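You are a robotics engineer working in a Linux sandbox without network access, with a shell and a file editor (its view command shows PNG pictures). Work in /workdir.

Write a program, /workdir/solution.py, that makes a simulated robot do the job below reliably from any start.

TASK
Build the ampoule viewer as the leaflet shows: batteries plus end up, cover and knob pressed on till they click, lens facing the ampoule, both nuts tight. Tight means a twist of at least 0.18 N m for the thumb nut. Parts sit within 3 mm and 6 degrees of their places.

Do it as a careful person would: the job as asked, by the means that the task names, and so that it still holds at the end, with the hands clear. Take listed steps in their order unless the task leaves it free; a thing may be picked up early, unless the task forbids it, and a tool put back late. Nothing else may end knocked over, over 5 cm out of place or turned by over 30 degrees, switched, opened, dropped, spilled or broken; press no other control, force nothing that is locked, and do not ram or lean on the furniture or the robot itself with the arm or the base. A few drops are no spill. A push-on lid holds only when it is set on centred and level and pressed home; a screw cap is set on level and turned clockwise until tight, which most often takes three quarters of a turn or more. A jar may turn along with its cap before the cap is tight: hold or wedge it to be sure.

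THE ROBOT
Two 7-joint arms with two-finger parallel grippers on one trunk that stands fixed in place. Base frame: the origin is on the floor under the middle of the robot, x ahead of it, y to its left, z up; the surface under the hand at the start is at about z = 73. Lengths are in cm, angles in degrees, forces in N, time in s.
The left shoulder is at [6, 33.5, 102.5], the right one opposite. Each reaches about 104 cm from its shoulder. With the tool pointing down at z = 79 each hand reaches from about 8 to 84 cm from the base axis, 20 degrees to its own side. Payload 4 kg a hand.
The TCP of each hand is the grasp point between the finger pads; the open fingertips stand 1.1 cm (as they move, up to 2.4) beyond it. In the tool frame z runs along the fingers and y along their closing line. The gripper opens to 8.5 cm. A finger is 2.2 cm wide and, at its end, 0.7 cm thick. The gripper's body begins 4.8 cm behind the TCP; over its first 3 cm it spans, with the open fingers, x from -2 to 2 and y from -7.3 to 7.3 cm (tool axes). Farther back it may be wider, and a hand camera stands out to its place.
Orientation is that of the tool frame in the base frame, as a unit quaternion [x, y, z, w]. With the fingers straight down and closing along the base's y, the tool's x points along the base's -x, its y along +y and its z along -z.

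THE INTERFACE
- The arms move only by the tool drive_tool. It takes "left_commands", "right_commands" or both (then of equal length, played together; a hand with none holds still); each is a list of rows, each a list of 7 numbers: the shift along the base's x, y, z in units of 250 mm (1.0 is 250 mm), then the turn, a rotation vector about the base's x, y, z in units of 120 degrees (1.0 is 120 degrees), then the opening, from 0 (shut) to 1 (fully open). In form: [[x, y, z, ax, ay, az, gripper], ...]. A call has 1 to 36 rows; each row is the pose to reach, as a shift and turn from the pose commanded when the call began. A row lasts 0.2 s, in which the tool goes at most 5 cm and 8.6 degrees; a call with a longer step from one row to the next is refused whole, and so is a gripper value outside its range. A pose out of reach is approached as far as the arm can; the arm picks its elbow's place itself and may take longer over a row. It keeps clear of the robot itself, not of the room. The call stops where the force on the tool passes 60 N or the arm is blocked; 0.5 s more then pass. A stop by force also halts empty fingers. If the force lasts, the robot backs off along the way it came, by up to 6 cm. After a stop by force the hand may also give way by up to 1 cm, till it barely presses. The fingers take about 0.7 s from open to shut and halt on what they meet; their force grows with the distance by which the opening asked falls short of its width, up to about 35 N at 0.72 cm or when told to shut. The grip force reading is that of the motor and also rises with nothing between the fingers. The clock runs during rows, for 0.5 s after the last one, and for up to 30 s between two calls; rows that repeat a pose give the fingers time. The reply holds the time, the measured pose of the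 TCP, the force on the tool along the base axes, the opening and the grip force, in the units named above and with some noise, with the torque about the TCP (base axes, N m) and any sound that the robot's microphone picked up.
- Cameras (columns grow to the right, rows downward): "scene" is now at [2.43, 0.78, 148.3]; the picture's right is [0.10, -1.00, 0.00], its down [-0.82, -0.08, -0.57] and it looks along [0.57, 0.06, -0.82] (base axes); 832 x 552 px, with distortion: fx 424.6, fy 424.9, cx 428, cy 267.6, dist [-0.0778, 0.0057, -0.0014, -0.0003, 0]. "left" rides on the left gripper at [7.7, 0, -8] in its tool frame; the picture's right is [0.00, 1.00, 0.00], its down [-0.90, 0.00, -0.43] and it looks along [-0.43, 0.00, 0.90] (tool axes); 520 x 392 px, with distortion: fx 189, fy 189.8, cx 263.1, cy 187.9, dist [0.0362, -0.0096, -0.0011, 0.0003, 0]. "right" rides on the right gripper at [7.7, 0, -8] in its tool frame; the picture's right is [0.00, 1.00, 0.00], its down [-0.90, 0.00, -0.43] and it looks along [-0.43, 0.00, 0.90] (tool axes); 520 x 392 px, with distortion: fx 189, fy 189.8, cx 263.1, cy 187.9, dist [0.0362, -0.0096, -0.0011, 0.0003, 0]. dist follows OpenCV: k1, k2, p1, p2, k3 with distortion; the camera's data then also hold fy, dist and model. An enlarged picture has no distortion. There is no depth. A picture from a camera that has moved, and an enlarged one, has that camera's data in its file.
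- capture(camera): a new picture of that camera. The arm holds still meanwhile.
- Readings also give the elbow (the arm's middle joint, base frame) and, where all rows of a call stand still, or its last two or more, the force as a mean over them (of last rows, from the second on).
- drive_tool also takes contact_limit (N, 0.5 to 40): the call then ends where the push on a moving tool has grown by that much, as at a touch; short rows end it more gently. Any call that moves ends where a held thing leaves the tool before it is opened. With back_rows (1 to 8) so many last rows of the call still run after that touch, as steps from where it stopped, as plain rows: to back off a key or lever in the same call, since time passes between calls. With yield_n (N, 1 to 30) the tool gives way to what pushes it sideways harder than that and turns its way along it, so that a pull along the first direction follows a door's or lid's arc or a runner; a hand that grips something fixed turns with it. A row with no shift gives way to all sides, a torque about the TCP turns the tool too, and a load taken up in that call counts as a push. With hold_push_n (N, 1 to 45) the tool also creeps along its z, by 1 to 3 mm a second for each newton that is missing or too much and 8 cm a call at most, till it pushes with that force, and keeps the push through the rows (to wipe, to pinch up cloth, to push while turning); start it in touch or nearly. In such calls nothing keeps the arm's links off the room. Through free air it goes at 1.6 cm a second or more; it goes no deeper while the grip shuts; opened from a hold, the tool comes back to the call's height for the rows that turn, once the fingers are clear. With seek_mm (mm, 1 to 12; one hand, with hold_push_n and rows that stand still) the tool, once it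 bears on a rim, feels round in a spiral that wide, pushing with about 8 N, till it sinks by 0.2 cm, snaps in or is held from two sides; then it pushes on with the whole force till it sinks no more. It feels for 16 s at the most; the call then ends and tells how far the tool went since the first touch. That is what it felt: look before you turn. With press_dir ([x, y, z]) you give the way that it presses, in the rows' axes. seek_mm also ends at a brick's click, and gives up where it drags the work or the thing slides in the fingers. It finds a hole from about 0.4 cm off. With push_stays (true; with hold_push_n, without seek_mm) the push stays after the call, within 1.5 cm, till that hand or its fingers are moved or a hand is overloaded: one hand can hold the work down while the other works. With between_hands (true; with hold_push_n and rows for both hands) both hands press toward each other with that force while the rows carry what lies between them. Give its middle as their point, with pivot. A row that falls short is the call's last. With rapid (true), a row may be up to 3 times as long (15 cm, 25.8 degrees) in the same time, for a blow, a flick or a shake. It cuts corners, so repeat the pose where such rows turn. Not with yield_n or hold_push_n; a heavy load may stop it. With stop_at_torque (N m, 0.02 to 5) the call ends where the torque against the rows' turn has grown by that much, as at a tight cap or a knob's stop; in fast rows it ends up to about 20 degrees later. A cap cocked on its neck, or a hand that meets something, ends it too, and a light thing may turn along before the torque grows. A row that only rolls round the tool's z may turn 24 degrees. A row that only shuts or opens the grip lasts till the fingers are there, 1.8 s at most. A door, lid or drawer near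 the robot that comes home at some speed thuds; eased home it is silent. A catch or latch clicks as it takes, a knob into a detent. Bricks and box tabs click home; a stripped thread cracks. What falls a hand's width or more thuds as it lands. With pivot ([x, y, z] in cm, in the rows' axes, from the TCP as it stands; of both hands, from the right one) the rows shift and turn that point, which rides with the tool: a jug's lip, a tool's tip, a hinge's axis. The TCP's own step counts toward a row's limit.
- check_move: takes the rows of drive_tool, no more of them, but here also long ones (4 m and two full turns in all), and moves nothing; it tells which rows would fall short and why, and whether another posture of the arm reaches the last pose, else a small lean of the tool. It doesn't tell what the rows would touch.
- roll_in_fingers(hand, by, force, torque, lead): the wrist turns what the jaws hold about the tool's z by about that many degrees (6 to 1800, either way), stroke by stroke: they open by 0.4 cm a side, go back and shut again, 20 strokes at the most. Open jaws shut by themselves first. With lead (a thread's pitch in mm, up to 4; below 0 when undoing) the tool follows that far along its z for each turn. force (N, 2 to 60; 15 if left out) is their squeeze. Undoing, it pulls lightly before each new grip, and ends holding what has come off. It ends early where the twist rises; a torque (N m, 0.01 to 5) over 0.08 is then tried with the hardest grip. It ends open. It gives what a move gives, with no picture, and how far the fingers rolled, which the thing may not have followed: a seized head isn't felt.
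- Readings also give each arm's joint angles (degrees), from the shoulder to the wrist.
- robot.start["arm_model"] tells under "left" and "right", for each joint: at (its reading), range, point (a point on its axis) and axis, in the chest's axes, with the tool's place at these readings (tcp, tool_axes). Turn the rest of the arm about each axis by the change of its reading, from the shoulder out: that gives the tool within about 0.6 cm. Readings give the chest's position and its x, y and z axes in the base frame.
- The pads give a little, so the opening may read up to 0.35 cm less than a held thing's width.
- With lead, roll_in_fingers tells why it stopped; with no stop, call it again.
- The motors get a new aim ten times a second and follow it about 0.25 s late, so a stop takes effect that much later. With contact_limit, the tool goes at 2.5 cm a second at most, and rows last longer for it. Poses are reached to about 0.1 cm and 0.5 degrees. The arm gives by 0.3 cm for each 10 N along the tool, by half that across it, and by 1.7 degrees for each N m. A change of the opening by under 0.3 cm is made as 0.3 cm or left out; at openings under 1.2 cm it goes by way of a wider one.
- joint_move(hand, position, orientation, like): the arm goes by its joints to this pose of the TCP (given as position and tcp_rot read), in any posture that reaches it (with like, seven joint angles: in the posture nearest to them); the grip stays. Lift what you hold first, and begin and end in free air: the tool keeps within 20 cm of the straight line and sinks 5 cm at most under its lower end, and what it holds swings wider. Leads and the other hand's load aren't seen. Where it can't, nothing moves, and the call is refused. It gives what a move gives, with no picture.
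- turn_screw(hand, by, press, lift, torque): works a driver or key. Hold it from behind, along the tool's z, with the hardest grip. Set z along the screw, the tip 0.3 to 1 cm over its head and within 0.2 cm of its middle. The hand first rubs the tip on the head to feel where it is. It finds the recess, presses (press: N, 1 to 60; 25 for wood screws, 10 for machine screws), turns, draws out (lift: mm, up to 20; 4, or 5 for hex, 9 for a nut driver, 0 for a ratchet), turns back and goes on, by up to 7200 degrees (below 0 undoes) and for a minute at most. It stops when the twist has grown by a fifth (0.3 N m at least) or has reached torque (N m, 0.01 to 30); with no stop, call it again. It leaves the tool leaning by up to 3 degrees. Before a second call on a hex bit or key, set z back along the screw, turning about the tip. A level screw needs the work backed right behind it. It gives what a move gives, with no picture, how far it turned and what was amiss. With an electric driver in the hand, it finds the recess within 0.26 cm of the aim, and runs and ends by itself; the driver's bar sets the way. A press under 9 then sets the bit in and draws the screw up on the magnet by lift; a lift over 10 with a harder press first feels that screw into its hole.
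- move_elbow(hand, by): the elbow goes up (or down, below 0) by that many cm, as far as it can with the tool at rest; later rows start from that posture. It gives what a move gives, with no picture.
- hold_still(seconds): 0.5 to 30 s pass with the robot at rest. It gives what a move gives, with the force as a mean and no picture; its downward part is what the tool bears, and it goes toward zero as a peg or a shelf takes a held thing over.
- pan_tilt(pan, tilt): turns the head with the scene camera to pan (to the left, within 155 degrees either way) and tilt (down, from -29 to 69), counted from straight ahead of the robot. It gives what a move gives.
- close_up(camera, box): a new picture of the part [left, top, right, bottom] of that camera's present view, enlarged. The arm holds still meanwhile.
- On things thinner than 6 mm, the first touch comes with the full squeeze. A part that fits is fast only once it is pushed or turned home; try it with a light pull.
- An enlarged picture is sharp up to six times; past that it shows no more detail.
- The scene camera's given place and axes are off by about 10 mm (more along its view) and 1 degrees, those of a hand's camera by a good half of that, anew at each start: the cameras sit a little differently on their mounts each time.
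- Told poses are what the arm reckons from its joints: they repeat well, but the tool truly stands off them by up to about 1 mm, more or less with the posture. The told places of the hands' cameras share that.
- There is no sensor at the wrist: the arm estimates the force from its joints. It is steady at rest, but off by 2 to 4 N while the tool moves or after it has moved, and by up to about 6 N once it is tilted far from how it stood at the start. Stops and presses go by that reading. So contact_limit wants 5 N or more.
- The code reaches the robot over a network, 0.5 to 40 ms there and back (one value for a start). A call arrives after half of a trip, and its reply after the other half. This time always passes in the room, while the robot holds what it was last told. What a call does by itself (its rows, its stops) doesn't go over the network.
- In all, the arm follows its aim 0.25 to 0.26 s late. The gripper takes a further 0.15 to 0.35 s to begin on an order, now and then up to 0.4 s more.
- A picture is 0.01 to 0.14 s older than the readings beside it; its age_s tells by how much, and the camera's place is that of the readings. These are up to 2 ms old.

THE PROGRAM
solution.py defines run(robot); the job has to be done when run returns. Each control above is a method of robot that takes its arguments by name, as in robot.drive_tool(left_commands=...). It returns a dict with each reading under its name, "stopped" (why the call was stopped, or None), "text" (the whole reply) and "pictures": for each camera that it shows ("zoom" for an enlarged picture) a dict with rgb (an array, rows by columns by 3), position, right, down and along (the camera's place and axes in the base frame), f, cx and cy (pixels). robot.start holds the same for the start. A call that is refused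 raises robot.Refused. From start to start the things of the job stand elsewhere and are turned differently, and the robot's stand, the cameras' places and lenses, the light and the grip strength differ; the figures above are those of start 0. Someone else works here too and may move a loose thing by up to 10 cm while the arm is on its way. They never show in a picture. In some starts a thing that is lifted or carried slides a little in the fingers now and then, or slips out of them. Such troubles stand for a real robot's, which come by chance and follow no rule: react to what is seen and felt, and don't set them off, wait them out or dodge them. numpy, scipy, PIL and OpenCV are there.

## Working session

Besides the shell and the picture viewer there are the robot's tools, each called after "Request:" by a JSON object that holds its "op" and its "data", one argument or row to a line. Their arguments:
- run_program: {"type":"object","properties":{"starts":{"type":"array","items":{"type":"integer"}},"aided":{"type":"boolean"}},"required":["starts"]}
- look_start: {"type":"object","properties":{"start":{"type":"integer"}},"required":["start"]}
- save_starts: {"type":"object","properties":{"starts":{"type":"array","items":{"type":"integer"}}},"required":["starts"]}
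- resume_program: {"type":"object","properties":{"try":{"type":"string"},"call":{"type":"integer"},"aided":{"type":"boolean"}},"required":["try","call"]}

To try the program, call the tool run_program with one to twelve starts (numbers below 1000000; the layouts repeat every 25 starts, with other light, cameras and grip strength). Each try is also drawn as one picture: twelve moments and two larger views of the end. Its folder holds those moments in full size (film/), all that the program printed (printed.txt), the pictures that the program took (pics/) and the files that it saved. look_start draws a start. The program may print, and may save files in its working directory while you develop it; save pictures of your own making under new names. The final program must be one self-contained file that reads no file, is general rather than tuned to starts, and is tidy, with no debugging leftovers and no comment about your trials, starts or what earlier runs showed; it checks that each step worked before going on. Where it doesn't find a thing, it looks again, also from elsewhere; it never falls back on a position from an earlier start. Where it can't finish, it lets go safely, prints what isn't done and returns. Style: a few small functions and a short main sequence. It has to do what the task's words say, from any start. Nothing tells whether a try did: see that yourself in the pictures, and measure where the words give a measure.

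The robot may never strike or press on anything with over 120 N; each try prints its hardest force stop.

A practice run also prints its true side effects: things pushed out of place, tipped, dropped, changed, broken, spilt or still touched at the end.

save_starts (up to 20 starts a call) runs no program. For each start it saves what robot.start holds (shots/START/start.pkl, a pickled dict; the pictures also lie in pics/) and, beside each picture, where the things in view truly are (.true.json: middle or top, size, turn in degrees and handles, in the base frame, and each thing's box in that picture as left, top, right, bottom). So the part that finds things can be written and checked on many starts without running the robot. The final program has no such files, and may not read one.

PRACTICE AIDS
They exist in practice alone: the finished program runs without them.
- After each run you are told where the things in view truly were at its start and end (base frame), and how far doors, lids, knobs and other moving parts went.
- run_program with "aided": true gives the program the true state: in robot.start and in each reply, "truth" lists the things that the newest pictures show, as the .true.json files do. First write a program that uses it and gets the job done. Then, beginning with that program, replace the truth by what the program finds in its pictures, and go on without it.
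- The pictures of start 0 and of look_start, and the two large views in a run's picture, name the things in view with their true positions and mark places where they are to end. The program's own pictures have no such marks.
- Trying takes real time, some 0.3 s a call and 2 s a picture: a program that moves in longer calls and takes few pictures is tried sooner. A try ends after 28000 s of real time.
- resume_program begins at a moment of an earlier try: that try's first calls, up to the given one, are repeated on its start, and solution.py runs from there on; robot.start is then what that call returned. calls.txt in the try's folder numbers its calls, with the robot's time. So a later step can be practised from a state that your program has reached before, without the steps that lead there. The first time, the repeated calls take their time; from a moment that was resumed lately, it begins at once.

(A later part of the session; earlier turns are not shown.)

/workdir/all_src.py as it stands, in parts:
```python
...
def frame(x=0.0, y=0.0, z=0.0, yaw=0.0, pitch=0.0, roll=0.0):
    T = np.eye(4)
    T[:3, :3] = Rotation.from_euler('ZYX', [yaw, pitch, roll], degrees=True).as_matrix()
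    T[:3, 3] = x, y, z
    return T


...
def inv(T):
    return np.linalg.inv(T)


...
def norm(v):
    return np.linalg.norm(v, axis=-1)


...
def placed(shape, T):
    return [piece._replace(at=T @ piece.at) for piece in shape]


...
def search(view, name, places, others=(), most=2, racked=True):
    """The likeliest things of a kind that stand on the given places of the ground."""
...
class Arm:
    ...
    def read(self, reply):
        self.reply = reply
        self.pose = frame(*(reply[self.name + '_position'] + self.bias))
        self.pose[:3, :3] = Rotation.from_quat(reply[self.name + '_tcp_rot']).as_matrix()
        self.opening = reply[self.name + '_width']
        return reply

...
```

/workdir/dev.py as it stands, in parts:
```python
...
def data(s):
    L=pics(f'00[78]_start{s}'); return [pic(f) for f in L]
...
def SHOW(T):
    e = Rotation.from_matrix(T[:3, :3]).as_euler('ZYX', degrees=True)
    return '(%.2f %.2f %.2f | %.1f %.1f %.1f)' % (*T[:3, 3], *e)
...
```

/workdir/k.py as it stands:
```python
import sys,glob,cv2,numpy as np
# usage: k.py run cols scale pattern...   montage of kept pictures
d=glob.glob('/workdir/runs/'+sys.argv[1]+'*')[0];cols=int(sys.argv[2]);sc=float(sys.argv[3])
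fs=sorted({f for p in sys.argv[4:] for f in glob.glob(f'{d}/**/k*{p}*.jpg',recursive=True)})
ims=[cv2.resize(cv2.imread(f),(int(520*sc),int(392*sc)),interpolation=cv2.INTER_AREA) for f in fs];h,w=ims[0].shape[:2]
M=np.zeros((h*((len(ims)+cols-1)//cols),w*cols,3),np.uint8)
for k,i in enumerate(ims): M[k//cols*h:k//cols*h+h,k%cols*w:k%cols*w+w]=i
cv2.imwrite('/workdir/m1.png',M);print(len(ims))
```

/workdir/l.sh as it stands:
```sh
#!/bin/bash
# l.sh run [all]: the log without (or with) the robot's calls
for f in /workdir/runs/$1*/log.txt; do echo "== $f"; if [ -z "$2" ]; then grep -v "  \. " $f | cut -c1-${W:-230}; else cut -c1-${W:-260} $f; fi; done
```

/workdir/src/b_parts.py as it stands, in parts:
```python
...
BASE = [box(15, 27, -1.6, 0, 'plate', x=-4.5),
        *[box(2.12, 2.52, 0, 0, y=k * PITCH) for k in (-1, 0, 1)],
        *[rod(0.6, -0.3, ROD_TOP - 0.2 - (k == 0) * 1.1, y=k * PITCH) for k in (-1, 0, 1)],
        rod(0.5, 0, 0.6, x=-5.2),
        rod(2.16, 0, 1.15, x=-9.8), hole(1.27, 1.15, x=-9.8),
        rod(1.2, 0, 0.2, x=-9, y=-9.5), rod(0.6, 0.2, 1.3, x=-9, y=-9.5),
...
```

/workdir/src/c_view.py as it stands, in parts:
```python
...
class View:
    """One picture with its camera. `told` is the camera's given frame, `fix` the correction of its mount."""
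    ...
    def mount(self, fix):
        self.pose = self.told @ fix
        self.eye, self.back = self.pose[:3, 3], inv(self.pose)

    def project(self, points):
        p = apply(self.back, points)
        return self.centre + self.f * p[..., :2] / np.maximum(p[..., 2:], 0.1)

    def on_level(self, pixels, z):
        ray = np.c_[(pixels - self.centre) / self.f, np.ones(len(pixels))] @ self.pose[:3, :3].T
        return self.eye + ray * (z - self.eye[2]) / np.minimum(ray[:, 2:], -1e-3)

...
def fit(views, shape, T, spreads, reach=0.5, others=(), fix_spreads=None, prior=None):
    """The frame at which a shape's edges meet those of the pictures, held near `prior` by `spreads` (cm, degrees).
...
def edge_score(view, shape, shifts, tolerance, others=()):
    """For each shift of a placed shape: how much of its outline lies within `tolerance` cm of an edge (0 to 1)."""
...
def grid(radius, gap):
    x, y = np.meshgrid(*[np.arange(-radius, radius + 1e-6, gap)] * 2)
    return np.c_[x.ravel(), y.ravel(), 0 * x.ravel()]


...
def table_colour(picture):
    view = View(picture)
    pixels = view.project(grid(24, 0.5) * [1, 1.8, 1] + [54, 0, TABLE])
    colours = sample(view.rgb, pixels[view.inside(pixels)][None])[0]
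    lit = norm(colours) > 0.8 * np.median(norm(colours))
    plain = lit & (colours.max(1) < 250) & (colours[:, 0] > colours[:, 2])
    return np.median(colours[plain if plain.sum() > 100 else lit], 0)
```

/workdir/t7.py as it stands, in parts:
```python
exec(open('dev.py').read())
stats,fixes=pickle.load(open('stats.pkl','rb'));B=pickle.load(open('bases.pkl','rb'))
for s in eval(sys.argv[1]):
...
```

```bash
cd /workdir && W=150 ./l.sh 011_start0 | grep -v "^\[.*plan \|aim error" | awk '/inspect/{n=$1; if(n==last) next; last=n} {print}' | sed 's/ | -\?0.0 -\?0.0 -\?0.0)/)/g' | tail -n +4; grep -h "roll_\|hold_push" runs/011_start0/log.txt | cut -c1-520
```

```text
[18] scene fix (0.57 -0.27 0.33 | -0.7 -0.3 0.4)
[25] survey bar 70.4,44.4,73.0 19 r84; black panel 70.0,16.4,73.8 93 r86; white panel 70.7,3.2,73.8 96 r72; post 50.0,32.2,73.8 103 r67; post 49.8,26.
[28] inspect lens (54.13 9.57 74.60 | -6.1 0.0 0.0) -> (54.10 9.34 74.60 | -16.0 0.0 -0.0) 0.908
[39] inspect post (49.90 37.64 73.80 | 105.2 0.0 -0.0) -> (49.95 37.80 73.80 | 110.3 0.0 -0.0) 0.464
[45] sight post slid (0.06 -0.00 -0.03 | 0.0 -0.1 -0.0) base (-0.08 -0.04 -0.01) edges 0.649
[47] sight post slid (0.01 -0.00 -0.02 | 0.0 -0.1 -0.0) base (-0.10 -0.06 -0.00) edges 0.653
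[49] stopped at (0.00 0.03 0.02 | -0.2 0.2 0.1)
[52] SEATED post (-0.05 0.13 -0.10 | -0.4 0.3 0.1) rate 0.527
[54] inspect post (49.96 32.21 73.80 | 103.0 0.0 0.0) -> (50.08 32.32 73.80 | 94.5 0.0 0.0) 0.611
[60] sight post slid (-0.01 0.02 0.03 | 0.1 -0.1 0.4) base (-0.03 -0.05 -0.00) edges 0.696
[62] sight post slid (-0.01 0.01 0.01 | -0.0 0.0 0.1) base (-0.02 -0.06 -0.01) edges 0.689
[64] stopped at (-0.02 -0.07 -0.02 | -0.2 0.2 -0.2)
[67] SEATED post (-0.08 -0.03 -0.09 | -1.5 0.5 0.0) rate 0.466
[69] inspect post (49.79 26.60 73.80 | 100.0 0.0 0.0) -> (49.83 26.75 73.80 | 94.7 0.0 0.0) 0.732
[75] sight post slid (0.05 -0.00 0.00 | 0.1 -0.2 -0.1) base (0.08 -0.05 -0.00) edges 0.725
[77] sight post slid (0.01 -0.00 -0.02 | 0.1 -0.1 -0.0) base (0.06 -0.07 -0.00) edges 0.752
[79] stopped at (0.06 0.00 0.02 | 0.1 0.0 0.0)
[82] SEATED post (-0.00 -0.06 -0.09 | -0.8 0.2 0.1) rate 0.513
[84] inspect black panel (70.04 16.37 73.80 | 93.3 0.0 0.0) -> (70.09 16.29 73.80 | 94.1 -0.6 -0.9) 0.802
[90] sight black panel slid (-0.06 -0.00 -0.04 | -0.2 0.4 -0.1) base (0.04 -0.04 0.00) edges 0.88
[92] sight black panel slid (-0.07 0.00 -0.04 | -0.0 0.6 0.1) base (0.02 -0.03 -0.00) edges 0.889
[94] stopped at (0.04 0.00 0.02 | 0.2 -0.0 0.3)
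[97] SEATED black panel (0.01 -0.04 0.12 | 0.2 -0.0 0.2) rate 0.82
[99] inspect white panel (70.74 3.17 73.80 | 96.3 -0.0 0.0) -> (70.52 3.12 73.80 | 97.2 -0.3 0.7) 0.651
[105] sight white panel slid (0.02 -0.00 0.06 | -0.4 -0.5 -0.0) base (-0.05 -0.04 0.01) edges 0.703
[107] sight white panel slid (-0.01 0.00 0.04 | -0.1 0.1 -0.0) base (-0.08 -0.02 0.01) edges 0.673
[109] stopped at (0.08 0.01 -0.21 | -0.1 -0.3 -0.0)
[112] SEATED white panel (0.06 0.09 -0.24 | -0.2 -0.3 -0.0) rate 0.729
[120] survey bar 70.4,44.4,73.0 19 r92; block 44.6,-15.6,73.0 111 r78; cover 62.0,-19.0,73.0 78 r99; battery 65.9,29.2,73.0 0 r73; battery 35.6,32.0,7
[122] inspect battery (65.94 29.24 73.00) -> (66.05 29.15 72.98) 0.658
[128] sight battery slid (-0.13 -0.01 0.10 | -0.0 -0.0 -0.1) base (0.08 0.09 0.02) edges 0.821
[130] sight battery slid (-0.04 -0.01 0.02 | 0.0 0.4 -0.1) base (0.06 0.09 0.02) edges 0.78
[132] stopped at (0.05 0.01 -0.28 | -0.2 -0.2 0.1)
[135] SEATED battery (0.15 0.00 -0.26 | -0.2 -0.6 -0.0) rate 0.521
[137] inspect battery (35.57 31.99 73.00) -> (35.72 32.21 72.96) 0.747
[143] sight battery slid (-0.18 0.01 0.11 | -0.0 0.9 0.3) base (0.03 0.08 0.02) edges 0.85
[145] sight battery slid (-0.01 0.00 0.01 | -0.0 0.1 0.0) base (0.02 0.06 0.02) edges 0.847
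[147] stopped at (0.10 0.01 -0.26 | 0.0 -0.2 0.0)
[150] SEATED battery (0.22 -0.03 -0.44 | -0.0 1.5 0.2) rate 0.711
[153] inspect knob (68.15 -24.59 73.00) -> (67.79 -24.73 73.00) 1.122
[159] sight knob slid (-0.05 0.05 0.13 | -0.0 -2.0 -0.2) base (-0.06 0.11 -0.00) edges 0.864
[161] sight knob slid (-0.01 0.01 0.00 | 0.0 0.1 0.2) base (-0.06 0.11 0.01) edges 0.87
[163] stopped at (0.03 0.02 -0.01 | 0.0 0.0 -0.1)
[164] pushed to (-0.01 0.01 -0.67 | 0.1 -0.0 0.1)
[166] TROUBLE the right arm was held up on its way
[174] survey bar 70.4,44.4,73.0 19 r92; block 44.6,-15.6,73.0 111 r78; cover 62.0,-19.0,73.0 78 r99; cup 38.3,3.0,73.0 0 r89; nut 57.1,-9.3,73.0 0 r92
[181] survey bar 70.4,44.4,73.0 19 r92; block 44.6,-15.6,73.0 111 r78; cover 62.0,-19.0,73.0 78 r99; cup 38.3,3.0,73.0 0 r90; nut 57.1,-9.3,73.0 0 r91
[181] TROUBLE no knob is to be seen
[188] survey bar 70.4,44.4,73.0 19 r92; block 44.6,-15.6,73.0 111 r78; cover 62.0,-19.0,73.0 78 r99; cup 38.3,3.0,73.0 0 r90; nut 57.1,-9.3,73.0 0 r91
[190] inspect cover (62.04 -18.95 73.00 | 78.8 0.0 -0.0) -> (61.69 -19.06 73.00 | 78.9 -0.0 -0.0) 1.132
[196] sight cover slid (-0.04 0.05 -0.02 | -0.4 0.8 -0.2) base (0.12 -0.05 0.00) edges 0.86
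[198] sight cover slid (-0.01 0.00 0.00 | -0.0 -0.0 0.1) base (0.14 0.10 -0.00) edges 0.837
[200] stopped at (0.02 0.05 0.17 | -0.1 -0.1 0.1)
[201] pushed to (0.08 0.03 -0.02 | -0.1 0.1 0.1)
[203] TROUBLE the right arm was held up on its way
[211] survey bar 70.4,44.4,73.0 19 r92; block 44.6,-15.6,73.0 111 r78; cup 38.3,3.0,73.0 0 r89; nut 57.1,-9.3,73.0 0 r91; nut 76.1,-7.5,73.0 0 r81; am
[218] survey bar 70.4,44.4,73.0 19 r92; block 44.6,-15.6,73.0 111 r78; cup 38.3,3.0,73.0 0 r89; nut 57.1,-9.3,73.0 0 r91; nut 76.1,-7.5,73.0 0 r81; am
[218] TROUBLE no cover is to be seen
[225] survey bar 70.4,44.4,73.0 19 r92; block 44.6,-15.6,73.0 111 r78; cup 38.3,3.0,73.0 0 r89; nut 57.1,-9.3,73.0 0 r91; nut 76.1,-7.5,73.0 0 r80; am
[227] inspect stalk (62.23 -25.17 73.00) -> (62.18 -25.23 73.00) 0.282
[233] sight stalk slid (-0.05 0.06 0.05 | 0.0 -0.5 -0.2) base (0.05 0.16 -0.03) edges 0.81
[235] sight stalk slid (-0.01 0.01 0.01 | 0.0 0.1 0.0) base (0.06 0.08 -0.01) edges 0.824
[237] stopped at (0.05 0.04 -0.06 | 0.3 -0.3 -0.2)
[240] SEATED stalk (-0.01 0.10 -0.06 | 0.2 -0.5 0.2) rate 0.654
[242] inspect cup (38.30 3.01 73.00) -> (38.28 3.29 72.99) 1.108
[248] sight cup slid (-0.11 0.06 0.04 | -0.0 0.7 0.0) base (0.00 0.00 0.00) edges 0.796
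[250] sight cup slid (-0.00 0.01 0.00 | -0.0 -0.0 0.2) base (0.00 0.00 0.00) edges 0.782
[252] stopped at (0.01 0.07 0.43 | -0.0 0.0 0.2)
[255] SEATED cup (-0.02 0.14 0.03 | -0.0 -0.2 -0.3) rate 0.879
[257] inspect ampoule (46.98 -21.24 73.40) -> (47.01 -21.28 73.40 | -0.0 0.1 -0.1) 0.375
[263] sight ampoule slid (0.11 0.09 -0.03 | -0.0 0.2 0.7) base (0.00 0.00 0.00) edges 0.732
[265] sight ampoule slid (0.01 0.00 -0.01 | 0.0 -0.2 0.0) base (0.00 0.00 0.00) edges 0.743
[267] stopped at (-0.01 0.08 0.22 | -0.0 -0.2 0.0)
[270] SEATED ampoule (0.01 0.07 0.25 | -0.0 -0.2 -0.1) rate 0.556
[273] inspect lens (36.62 12.46 73.00 | 8.1 0.0 0.0) -> (36.64 12.52 73.00 | 2.7 0.0 -0.0) 0.783
[279] sight lens slid (-0.01 -0.00 -0.09 | 0.0 0.1 0.2) base (-0.02 0.06 0.00) edges 0.75
[281] sight lens slid (0.01 -0.01 -0.01 | 0.0 -0.1 -0.1) base (-0.04 0.06 -0.00) edges 0.741
[283] stopped at (-0.02 0.01 -0.15 | 0.1 -0.0 0.3)
[286] SEATED lens (0.04 0.04 -0.11 | 0.8 0.2 0.1) rate 0.846
[288] inspect bar (70.37 44.44 73.00 | 19.9 0.0 0.0) -> (70.57 44.13 73.00 | 19.5 -0.0 0.0) 1.073
[294] sight bar slid (-0.02 -0.00 -0.01 | -0.1 0.1 0.0) base (-0.04 -0.02 0.00) edges 0.842
[296] sight bar slid (-0.01 0.00 0.00) base (-0.01 -0.03 0.00) edges 0.866
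[298] stopped at (-0.01 0.05 -0.08 | -0.1 0.2 0.0)
[301] SEATED bar (0.02 0.01 -0.10 | -0.1 -0.1 0.2) rate 0.718
[305] inspect nut (57.06 -9.27 73.00) -> (56.76 -9.20 72.99) 1.163
[315] inspect nut (36.99 7.55 73.01 | 45.7 0.0 0.0) -> (37.01 7.48 73.00 | 45.7 0.0 -0.0) 1.121
[321] sight nut slid (-0.15 -0.00 0.13 | -0.0 -0.7 0.0) base (0.00 0.00 0.00) edges 0.975
[323] sight nut slid (-0.00 -0.00 0.00 | 0.0 0.1 -0.1) base (0.00 0.00 0.00) edges 0.966
[325] stopped at (0.16 -0.11 0.39 | -0.0 -0.3 -0.1)
[326] rolled to (-0.08 -0.18 0.17 | -119.9 -0.1 0.1)
[329] SEATED nut (-0.03 -0.18 0.25 | -119.9 -1.4 0.2) rate 0.467
[333] inspect nut (76.11 -7.51 73.00) -> (75.97 -7.63 72.99) 1.037
[343] inspect nut (36.99 7.55 73.01 | -44.3 0.0 0.0) -> (37.09 7.61 73.00 | -44.3 0.0 -0.0) 1.154
[349] sight nut slid (-0.07 0.07 0.09 | 0.0 -0.5 0.3) base (0.00 0.00 0.00) edges 0.959
[351] sight nut slid (0.01 0.01 -0.02 | -0.0 0.2 0.4) base (0.00 0.00 0.00) edges 0.936
[353] stopped at (0.09 -0.06 0.39 | -0.1 -0.1 -0.0)
[354] rolled to (-0.03 -0.10 0.20 | 90.2 -1.1 -1.6)
[357] SEATED nut (-0.04 -0.10 0.25 | 90.2 -2.0 -1.4) rate 0.36
[361] real time 1445.395 cpu 317.109
[164]   . drive r {'hold_push_n': 30, 'press_dir': [0, 0, -1]} 5r t 355.6 [49.8, -1.91, 77.13] F [-6.4, -7.1, 25.7] w 2.16 27.8 j7 89.2  heard: snap
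[201]   . drive r {'hold_push_n': 30, 'press_dir': [0, 0, -1]} 5r t 479.9 [49.84, 16.36, 80.45] F [-8.3, -13.1, 29.2] w 4.2 29.5 j7 47.2  heard: snap
[326]   . roll_ l {'by': 1800, 'force': 15, 'torque': 0.3, 'lead': 1.0}  t 825.6 [58.78, 18.55, 90.04] F [1.4, -0.4, 0.6] w 3.84 0.1 j7 169.4  fingers rolled: 840.0 / strokes: 6
[354]   . roll_ r {'by': 1800, 'force': 15, 'torque': 0.3, 'lead': 1.0}  t 942.8 [58.76, -3.46, 90.2] F [0.1, -1.3, -0.1] w 3.84 0.1 j7 -173.6  fingers rolled: 990.0 / strokes: 6
```

```bash
cd /workdir && W=170 ./l.sh 011_start1 | awk '/black panel/{f=1} f' | grep -v "aim error" | awk '/inspect/{n=$1; if(n==last) next; last=n} {print}' | head -60 | grep -v battery; echo; W=170 ./l.sh 011_start4 | grep -v "survey" | awk '/white panel/{f=1} f' | grep -v "battery\|aim err" | head -40; sed -n '/^\[164\]/,/^\[167\]/p' runs/011_start0/log.txt | cut -c1-420
```

```text
[25] survey bar 66.8,30.4,73.0 -89 r48; black panel 70.6,10.5,73.8 88 r82; white panel 70.3,-2.7,73.8 90 r64; post 56.7,33.7,73.8 103 r79; post 58.0,28.3,73.8 104 r72; po
[25] plan post left cost 2.535 w 1.98 (56.64 33.94 85.00 | -76.8 -10.0 -180.0) (58.82 -8.03 85.37 | -90.1 -9.9 -180.0)
[27] inspect post (56.69 33.72 73.80 | 103.2 -0.0 -0.0) -> (56.62 33.62 73.76 | 103.2 -0.0 -0.0) 0.765
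[33] sight post slid (0.01 -0.00 -0.04 | -0.1 0.1 0.2) base (-0.15 -0.06 -0.01 | -0.0 0.0 -0.0) edges 0.581
[35] sight post slid (0.00 0.00 -0.01 | -0.1 -0.0 0.0) base (-0.17 -0.07 -0.00 | -0.0 0.0 -0.0) edges 0.57
[37] stopped at (0.07 -0.07 0.03 | 0.1 -0.2 -0.1)
[40] SEATED post (0.01 0.14 -0.10 | 0.1 0.1 0.0) rate 0.509
[40] plan post left cost 1.241 w 1.98 (57.97 28.27 84.83 | -75.9 -0.0 180.0) (58.84 2.74 85.20 | -90.1 0.1 -180.0)
[42] inspect post (57.97 28.27 73.80 | 104.1 0.0 0.0) -> (57.88 28.18 73.78 | 103.7 -0.0 -0.0) 0.681
[48] sight post slid (0.03 0.00 -0.03 | 0.0 -0.0 0.3) base (-0.03 -0.05 -0.01 | 0.0 0.0 -0.0) edges 0.628
[50] sight post slid (0.01 -0.00 -0.02 | -0.0 -0.1 0.0) base (-0.01 -0.07 -0.01 | 0.0 -0.0 -0.0) edges 0.629
[52] stopped at (-0.01 -0.02 0.07 | -0.0 0.2 -0.2)
[55] SEATED post (-0.08 0.02 -0.05 | -0.3 0.4 -0.0) rate 0.505
[55] plan post left cost 1.224 w 1.98 (59.26 22.81 84.83 | -76.8 0.0 -180.0) (58.85 13.74 85.21 | -90.1 0.1 -180.0)
[57] inspect post (59.26 22.81 73.80 | 103.2 -0.0 -0.0) -> (59.21 22.73 73.80 | 103.8 -0.0 0.0) 0.868
[63] sight post slid (-0.00 0.00 -0.01 | 0.0 0.1 0.3) base (0.06 -0.09 -0.00 | -0.0 0.0 -0.0) edges 0.676
[65] sight post slid (-0.02 -0.00 0.02 | -0.0 0.0 -0.0) base (0.06 -0.08 0.00 | -0.0 0.0 -0.0) edges 0.64
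[67] stopped at (-0.03 -0.05 -0.00 | 0.2 0.4 0.1)
[70] SEATED post (-0.11 -0.08 -0.12 | -0.1 0.6 -0.1) rate 0.577
[70] plan black panel left cost 0.079 w 0.3 (70.63 10.49 84.34 | -91.5 -0.0 180.0) (58.84 8.24 85.12 | -90.1 0.1 -180.0)
[72] inspect black panel (70.63 10.49 73.80 | 88.5 0.0 0.0) -> (70.80 10.52 73.80 | 89.6 -0.3 -1.4) 0.688
[78] sight black panel slid (-0.01 -0.01 0.05 | -0.3 -0.8 -0.1) base (0.04 -0.06 -0.01 | -0.0 -0.0 -0.0) edges 0.903
[80] sight black panel slid (-0.00 0.00 0.02 | 0.0 -0.1 -0.0) base (0.01 -0.05 -0.01 | -0.0 -0.0 -0.0) edges 0.886
[82] stopped at (-0.02 -0.03 10.69 | 0.0 -0.0 0.1)
[83] pushed to (-0.12 -0.04 10.49 | 3.7 1.0 -0.5)
[84] stopped at (0.08 -0.06 10.30 | 3.7 0.3 -0.5)
[87] SEATED black panel (0.03 -0.08 10.15 | 5.2 0.3 -0.2) rate 0.368
[87] plan white panel right cost 2.539 w 0.3 (70.35 -2.89 84.51 | -89.7 10.0 -180.0) (58.83 -2.99 85.28 | -90.1 10.1 -180.0)
[91] inspect white panel (70.35 -2.66 73.80 | 90.3 -0.0 -0.0) -> (70.62 -2.61 73.80 | 89.4 0.1 -2.0) 0.724
[97] sight white panel slid (-0.03 0.01 0.05 | -0.0 -0.2 -0.0) base (0.01 0.06 -0.00 | -0.0 0.0 0.0) edges 0.634
[99] sight white panel slid (-0.04 0.01 0.05 | -0.0 -0.2 -0.0) base (-0.01 0.05 -0.01 | 0.0 0.0 -0.0) edges 0.669
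[101] stopped at (0.08 -0.03 -0.04 | -0.1 -0.2 -0.1)
[104] SEATED white panel (0.14 -0.03 -0.07 | -0.1 -0.2 -0.2) rate 0.689
[125] stopped at (0.08 -0.01 -0.25 | -0.3 -0.3 -0.0)
[141] stopped at (0.09 0.01 -0.32 | 0.1 0.2 -0.2)
[144] plan knob left cost 2.064 w 2.16 (50.26 -21.96 75.82 | -135.0 0.0 -180.0) (49.82 -6.74 77.59 | -120.1 0.0 180.0)
[146] inspect knob (50.26 -21.96 73.00 | 0.0 -0.0 -0.0) -> (50.32 -22.18 72.99 | 0.0 -0.0 0.0) 1.087
[152] sight knob slid (-0.40 0.02 0.25 | -0.0 4.5 -0.2) base (-0.07 0.04 0.03 | 0.0 0.0 -0.0) edges 0.903
[154] sight knob slid (-0.05 0.00 0.05 | -0.0 0.4 0.1) base (-0.05 0.02 0.00 | -0.0 0.0 -0.0) edges 0.928
[156] stopped at (0.22 -0.02 -0.06 | 0.0 -0.0 0.1)
[157] pushed to (0.15 0.02 -0.72 | 0.1 -0.1 0.1)
[159] TROUBLE the left arm was held up on its way
[167] survey bar 66.8,30.4,73.0 -89 r79; block 40.3,-24.2,73.0 81 r71; cover 33.3,1.2,73.0 86 r99; cup 68.1,-18.3,73.0 0 r82; nut 77.4,-24.7,73.0 0 r85; nut 64.6,-13.0,73
[174] survey bar 66.8,30.4,73.0 -89 r79; block 40.3,-24.2,73.0 81 r71; cover 33.3,1.2,73.0 86 r99; cup 68.2,-18.3,73.0 0 r81; nut 77.4,-24.7,73.0 0 r86; nut 64.6,-12.9,73
[175]  "solution.py", line 999, in install
    set_aside(bench, thing)
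    ~~~~~~~~~^^^^^^^^^^^^^^
  File "solution.py", line 983, in set_aside
    hold = next(filter(None, holds), None)

[87] plan white panel right cost 1.359 w 0.3 (71.51 -4.40 84.51 | 83.0 -10.0 -180.0) (58.90 -3.24 85.32 | 89.6 -10.1 180.0)
[90] inspect white panel (71.54 -4.17 73.80 | 83.0 -0.0 0.0) -> (71.63 -4.23 73.80 | 85.7 -1.0 0.4) 0.083
[90] inspect white panel (70.31 -3.20 73.80 | 77.3 0.0 0.0) -> (70.27 -3.19 73.80 | 77.8 -0.0 0.4) 0.14
[90] inspect white panel (73.59 -6.76 73.80 | 40.9 0.0 -0.0) -> (73.57 -6.78 73.80 | 41.6 0.1 0.4) 0.053
[90] TROUBLE the white panel is no longer where it was seen
[98] plan white panel right cost 1.386 w 0.3 (70.03 -3.81 84.51 | 76.0 -10.0 180.0) (58.90 -3.24 85.32 | 89.6 -10.1 180.0)
[100] inspect white panel (70.09 -3.59 73.80 | 76.0 0.0 -0.0) -> (70.06 -3.56 73.80 | 72.9 0.2 -0.7) 0.144
[100] inspect white panel (71.66 -4.32 73.80 | 80.0 0.0 -0.0) -> (71.66 -4.30 73.80 | 80.0 0.4 -0.0) 0.072
[100] inspect white panel (67.61 -1.71 73.80 | 41.4 0.0 -0.0) -> (67.62 -1.71 73.80 | 40.4 0.1 0.2) 0.119
[100] TROUBLE the white panel is no longer where it was seen
[127] stopped at (0.07 -0.04 -0.29 | 0.2 -0.2 -0.1)
[155] stopped at (0.02 -0.03 -0.19 | -0.0 0.1 0.1)
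[158] plan knob left cost 2.074 w 2.16 (35.73 1.34 75.82 | -120.0 -0.0 180.0) (49.88 -6.93 77.62 | -120.4 0.1 180.0)
[160] inspect knob (35.73 1.34 73.00 | 0.0 0.0 -0.0) -> (35.96 1.58 73.00 | 0.0 0.0 0.0) 1.145
[160] inspect knob (35.97 1.58 73.00 | 0.0 -0.0 0.0) -> (35.97 1.58 73.00 | 0.0 -0.0 0.0) 0.917
[160] inspect knob (35.71 -0.12 73.00 | 0.0 0.0 -0.0) -> (35.73 -0.13 73.00 | 0.0 0.0 -0.0) 0.049
[166] sight knob slid (-0.33 0.05 0.17 | -0.0 4.4 -0.1) base (-0.10 0.07 0.02 | -0.0 0.0 -0.0) edges 0.902
[168] sight knob slid (-0.03 0.01 0.03 | -0.0 0.2 0.1) base (-0.10 0.09 0.02 | 0.0 0.0 -0.0) edges 0.899
[170] stopped at (0.09 0.01 0.40 | -0.0 0.1 0.2)
[171] pushed to (0.18 0.01 -0.15 | 0.1 0.0 0.1)
[173] TROUBLE the left arm was held up on its way
[182] plan knob right cost 2.049 w 2.16 (50.22 -7.60 77.42 | 120.0 0.0 -180.0) (32.94 2.51 75.84 | 135.0 0.0 180.0)
[184] inspect knob (50.22 -7.60 74.60 | -0.0 0.0 -0.0) -> (50.01 -7.13 74.62 | 0.0 -0.0 -0.0) 1.077
[184] inspect knob (50.01 -7.14 74.60 | 0.0 -0.0 -0.0) -> (50.00 -7.13 74.62 | 0.0 -0.0 -0.0) 0.863
[192] plan knob left cost 2.069 w 2.16 (32.94 2.51 75.84 | -135.0 0.0 -180.0) (49.88 -6.93 77.62 | -120.4 0.1 180.0)
[195] inspect knob (32.94 2.51 73.02 | -45.0 0.0 0.0) -> (32.77 2.75 73.01 | -45.0 0.0 0.0) 1.144
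[195] inspect knob (32.77 2.76 73.00 | 0.0 -0.0 0.0) -> (32.78 2.76 73.00 | 0.0 -0.0 0.0) 0.914
[195] inspect knob (32.32 1.17 73.00 | 0.0 0.0 0.0) -> (32.33 1.18 73.00 | 0.0 0.0 0.0) 0.053
[201] sight knob slid (-0.07 0.03 0.10 | -0.0 -2.1 -0.0) base (-0.12 0.09 0.02 | -0.0 0.0 -0.0) edges 0.788
[203] sight knob slid (-0.01 0.00 0.00 | 0.0 0.1 0.1) base (-0.13 0.08 0.01 | -0.0 0.0 -0.0) edges 0.796
[205] stopped at (0.03 -0.03 0.86 | 0.1 -0.1 0.3)
[206] pushed to (0.06 -0.01 -0.13 | -0.5 0.8 -1.1)
[209] SEATED knob (0.06 0.15 -0.07 | -0.5 -0.4 -0.5) rate 0.923
[209] plan cover right cost 7.233 w 4.18 (68.94 -16.54 76.10 | 72.7 -10.0 180.0) (50.00 11.12 80.53 | 89.6 -10.1 180.0)
[212] inspect cover (69.01 -16.31 73.00 | 72.7 -0.0 -0.0) -> (69.15 -16.33 73.00 | 73.6 -0.0 -0.0) 0.035
[212] inspect cover (68.22 -15.14 73.00 | 72.9 0.0 -0.0) -> (68.22 -15.13 73.01 | 72.9 0.0 -0.0) 0.935
[212] inspect cover (66.61 -17.88 73.00 | 27.4 0.0 0.0) -> (66.67 -17.85 73.00 | 27.7 0.0 0.0) 0.043
[218] sight cover slid (0.02 -0.00 -0.00 | 0.2 -0.6 -0.2) base (-0.07 -0.08 -0.00 | 0.0 -0.0 0.0) edges 0.901
[220] sight cover slid (-0.00 -0.00 0.00 | -0.0 -0.0 -0.1) base (-0.06 -0.08 -0.00 | 0.0 -0.0 0.0) edges 0.896
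[222] stopped at (-0.01 -0.01 0.12 | 0.0 0.3 0.1)
[164]   . drive r {'hold_push_n': 30, 'press_dir': [0, 0, -1]} 5r t 355.6 [49.8, -1.91, 77.13] F [-6.4, -7.1, 25.7] w 2.16 27.8 j7 89.2  heard: snap
[164] pushed to (-0.01 0.01 -0.67 | 0.1 -0.0 0.1)
[165]   . drive r  4r t 358.2 [49.8, -1.91, 77.12] F [0.2, -1.4, 2.3] w 3.16 0.1 j7 89.1  
[166]   . drive r  5r t 359.7 [49.82, -1.9, 80.46] F [-0.6, -1.2, -0.9] w 3.16 0.1 j7 88.4  
[166] TROUBLE the right arm was held up on its way
[167]   . drive r  24r t 365.1 [23.79, -56.1, 103.96] F [-0.2, 0.9, 1.1] w 3.16 0.1 j7 131.0  
```

```bash
cd /workdir && grep -h "calib\|scene fix" runs/011_*/log.txt; python3 - <<'E'
exec(open('/workdir/dev.py').read())
stats,fixes=pickle.load(open('/workdir/stats.pkl','rb'))
for s in (0,4): print(s,SHOW(fixes[s]))
E
W=170 ./l.sh 011_start4 | grep "black panel" | grep -v survey; rm -f m1.png; python3 k.py 011_start0 5 0.6 inspect_stalk inspect_amp sight_amp sight_stalk sight_nut sight_cup inspect_batt seated_nut inspect_knob
```

```text
[10] calib left (0.43 0.07 0.25 | 0.1 0.4 -0.1) (58.92 7.54 74.61 | 0.4 -0.0 -0.0) [0.74, 0.74, 0.8]
[17] calib right (-0.17 0.16 0.19 | 0.2 0.2 0.4) (58.99 7.55 74.61 | 0.7 -0.1 -0.0) [0.73, 0.76, 0.78]
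[18] scene fix (0.57 -0.27 0.33 | -0.7 -0.3 0.4)
[10] calib left (-0.63 -0.02 -0.53 | -0.1 -0.3 -0.1) (58.82 2.65 74.57 | 0.5 0.0 -0.0) [0.73, 0.78, 0.81]
[17] calib right (-0.47 0.27 0.10 | 0.1 0.1 0.2) (58.84 2.75 74.58 | -0.1 -0.0 0.1) [0.7, 0.71, 0.78]
[18] scene fix (0.32 -0.20 -0.88 | 1.1 -0.7 -0.5)
[10] calib left (-0.35 0.02 0.30 | 0.2 0.4 0.1) (58.84 2.62 74.61 | 0.5 0.0 0.1) [0.68, 0.7, 0.77]
[17] calib right (0.34 0.11 0.35 | 0.4 0.9 0.1) (58.94 2.51 74.62 | -0.4 -0.0 0.1) [0.7, 0.74, 0.76]
[18] scene fix (-1.01 1.69 0.19 | 0.7 1.0 0.0)
0 (0.02 0.06 0.25 | -0.1 0.0 0.5)
4 (-0.22 0.70 2.53 | 0.4 0.3 -0.8)
[70] plan black panel left cost 5.228 w 0.3 (73.31 10.26 84.74 | 83.0 30.0 -180.0) (58.97 7.10 85.57 | -90.4 30.1 -180.0)
[73] inspect black panel (73.20 9.38 73.80 | 83.0 0.0 0.0) -> (73.36 9.38 73.80 | 83.9 0.1 -0.7) 0.0
[73] inspect black panel (71.55 9.88 73.80 | 79.5 0.0 -0.0) -> (71.73 9.82 73.80 | 79.5 0.2 -1.2) 0.41
[80] sight black panel slid (-0.02 0.01 -0.03 | -0.4 0.3 -0.1) base (0.12 -0.06 -0.02 | -0.0 -0.0 -0.0) edges 0.948
[82] sight black panel slid (-0.02 0.01 0.02 | -0.0 0.1 0.1) base (0.11 -0.06 -0.02 | -0.0 -0.0 -0.0) edges 0.968
[87] SEATED black panel (0.01 -0.15 0.17 | 0.3 -0.2 -0.1) rate 0.706
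17
```

View /workdir/m1.png

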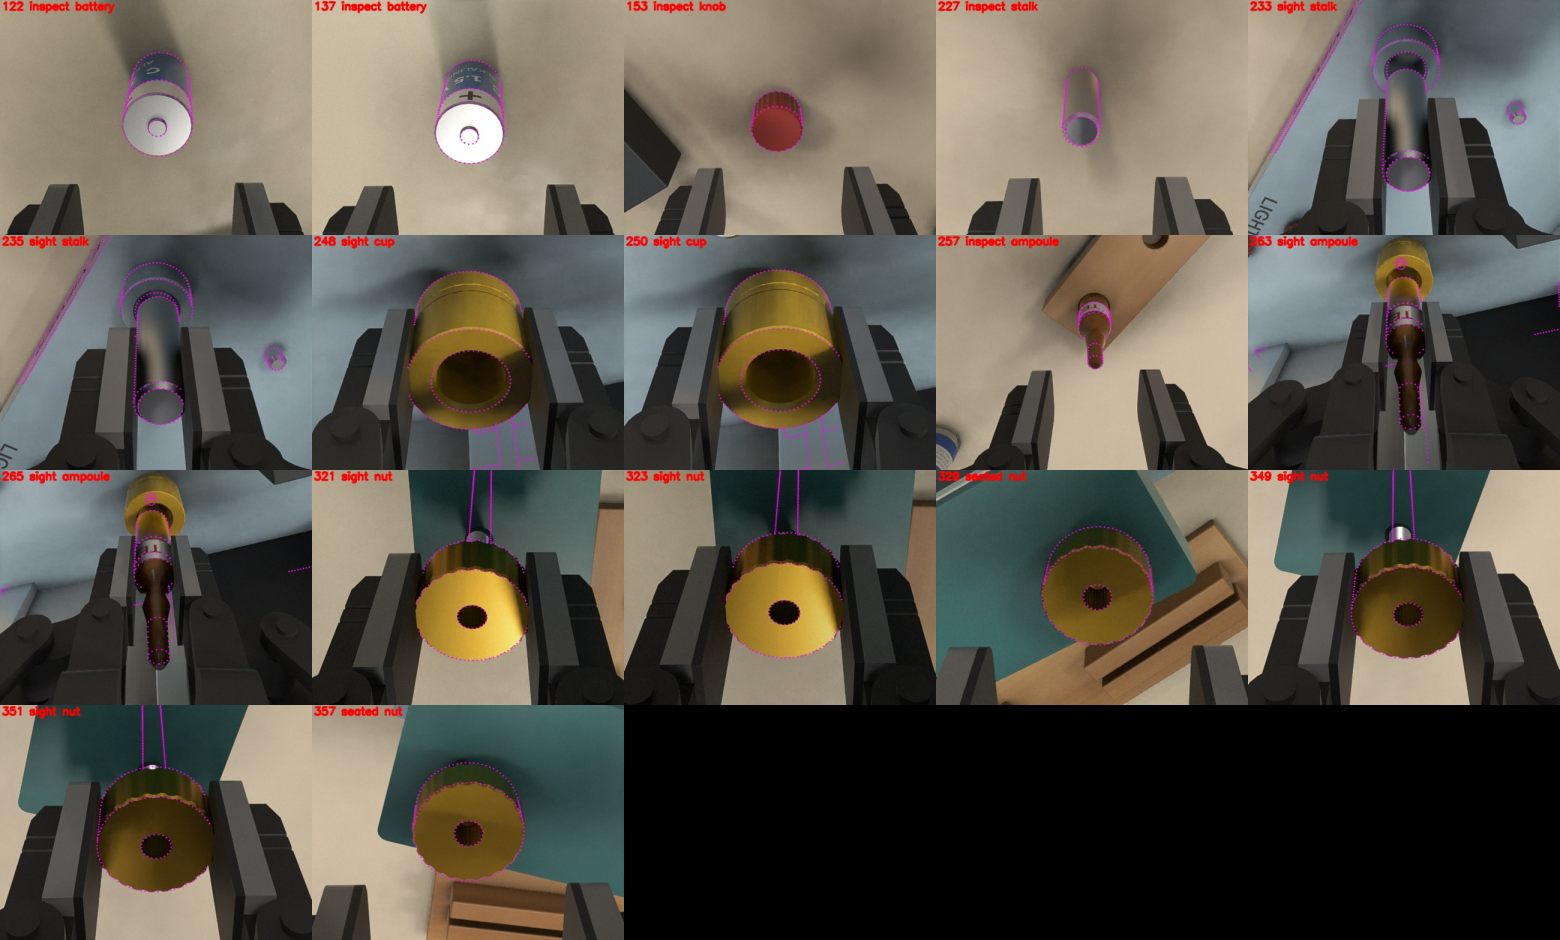

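```bash
cd /workdir && grep -n "roll" runs/011_start0/calls.txt | cut -c1-600; cat > t10.py <<'E'
exec(open('/workdir/dev.py').read())
stats,fixes=pickle.load(open('/workdir/stats.pkl','rb'));B=pickle.load(open('bases.pkl','rb'));z=np.zeros((1,3))
for s in [0,2,3,4,5,6,7,8,9,10]:
    P=data(s);tab=table_colour(P[0]);w=View(P[0],table=tab)
    b=max([th for y in (-15,20) for th in search(w,'base',grid(18,.75)+[58,y,73],most=1)],key=lambda t:t.rating).pose
    v=View(P[7],table=tab);o=[]
    for k in (-.04,-.02,0,.02,.04):
        T=frame(*(k*(b[:3,3]+[-4.5,0,0]-v.eye)))@b
        T=fit([v],BASE,T,[1,1,1,1.5,1.5,2],.4);o.append((edge_score(v,placed(BASE,T),z,.04)[0],T))
    T=max(o,key=lambda a:a[0])[1];fix=inv(v.told)@B[s]@inv(v.back@T)
    v.mount(fix);fit([v],BASE,B[s],np.zeros(6),.1,fix_spreads=[1,1,1.5,1,1,1]);fix=inv(v.told)@v.pose
    a=View(P[0],fix);c=View(P[0],fixes[s]);G=grid(20,20)*[1,2,1]+[55,0,73]
    print(s,np.round([q[0] for q in o],2),'err',norm(a.on_level(c.project(G),73)-G).round(2))
E
python3 t10.py
```

```text
326:326 825.6 s roll_in_fingers
354:354 942.8 s roll_in_fingers
0 [0.87 0.87 0.87 0.87 0.87] err [0.11 0.11 0.1  0.11 0.1  0.09 0.12 0.09 0.06]
2 [0.53 0.85 0.85 0.85 0.87] err [0.02 0.07 0.17 0.12 0.1  0.12 0.12 0.1  0.1 ]
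3 [0.86 0.86 0.86 0.86 0.4 ] err [0.1  0.11 0.08 0.16 0.13 0.09 0.18 0.13 0.05]
4 [0.52 0.64 0.53 0.53 0.31] err [0.08 0.1  0.16 0.15 0.13 0.09 0.26 0.2  0.1 ]
5 [0.84 0.84 0.84 0.84 0.86] err [0.09 0.08 0.07 0.09 0.09 0.06 0.21 0.16 0.1 ]
6 [0.81 0.81 0.81 0.81 0.81] err [0.09 0.09 0.1  0.07 0.07 0.07 0.04 0.04 0.05]
7 [0.86 0.86 0.86 0.86 0.52] err [0.11 0.12 0.11 0.12 0.14 0.13 0.2  0.19 0.18]
8 [0.87 0.87 0.87 0.87 0.51] err [0.11 0.1  0.07 0.13 0.12 0.07 0.18 0.13 0.05]
9 [0.84 0.84 0.84 0.84 0.66] err [0.02 0.02 0.02 0.1  0.08 0.06 0.14 0.11 0.07]
10 [0.87 0.87 0.87 0.87 0.37] err [0.12 0.1  0.04 0.17 0.11 0.09 0.19 0.04 0.16]
```

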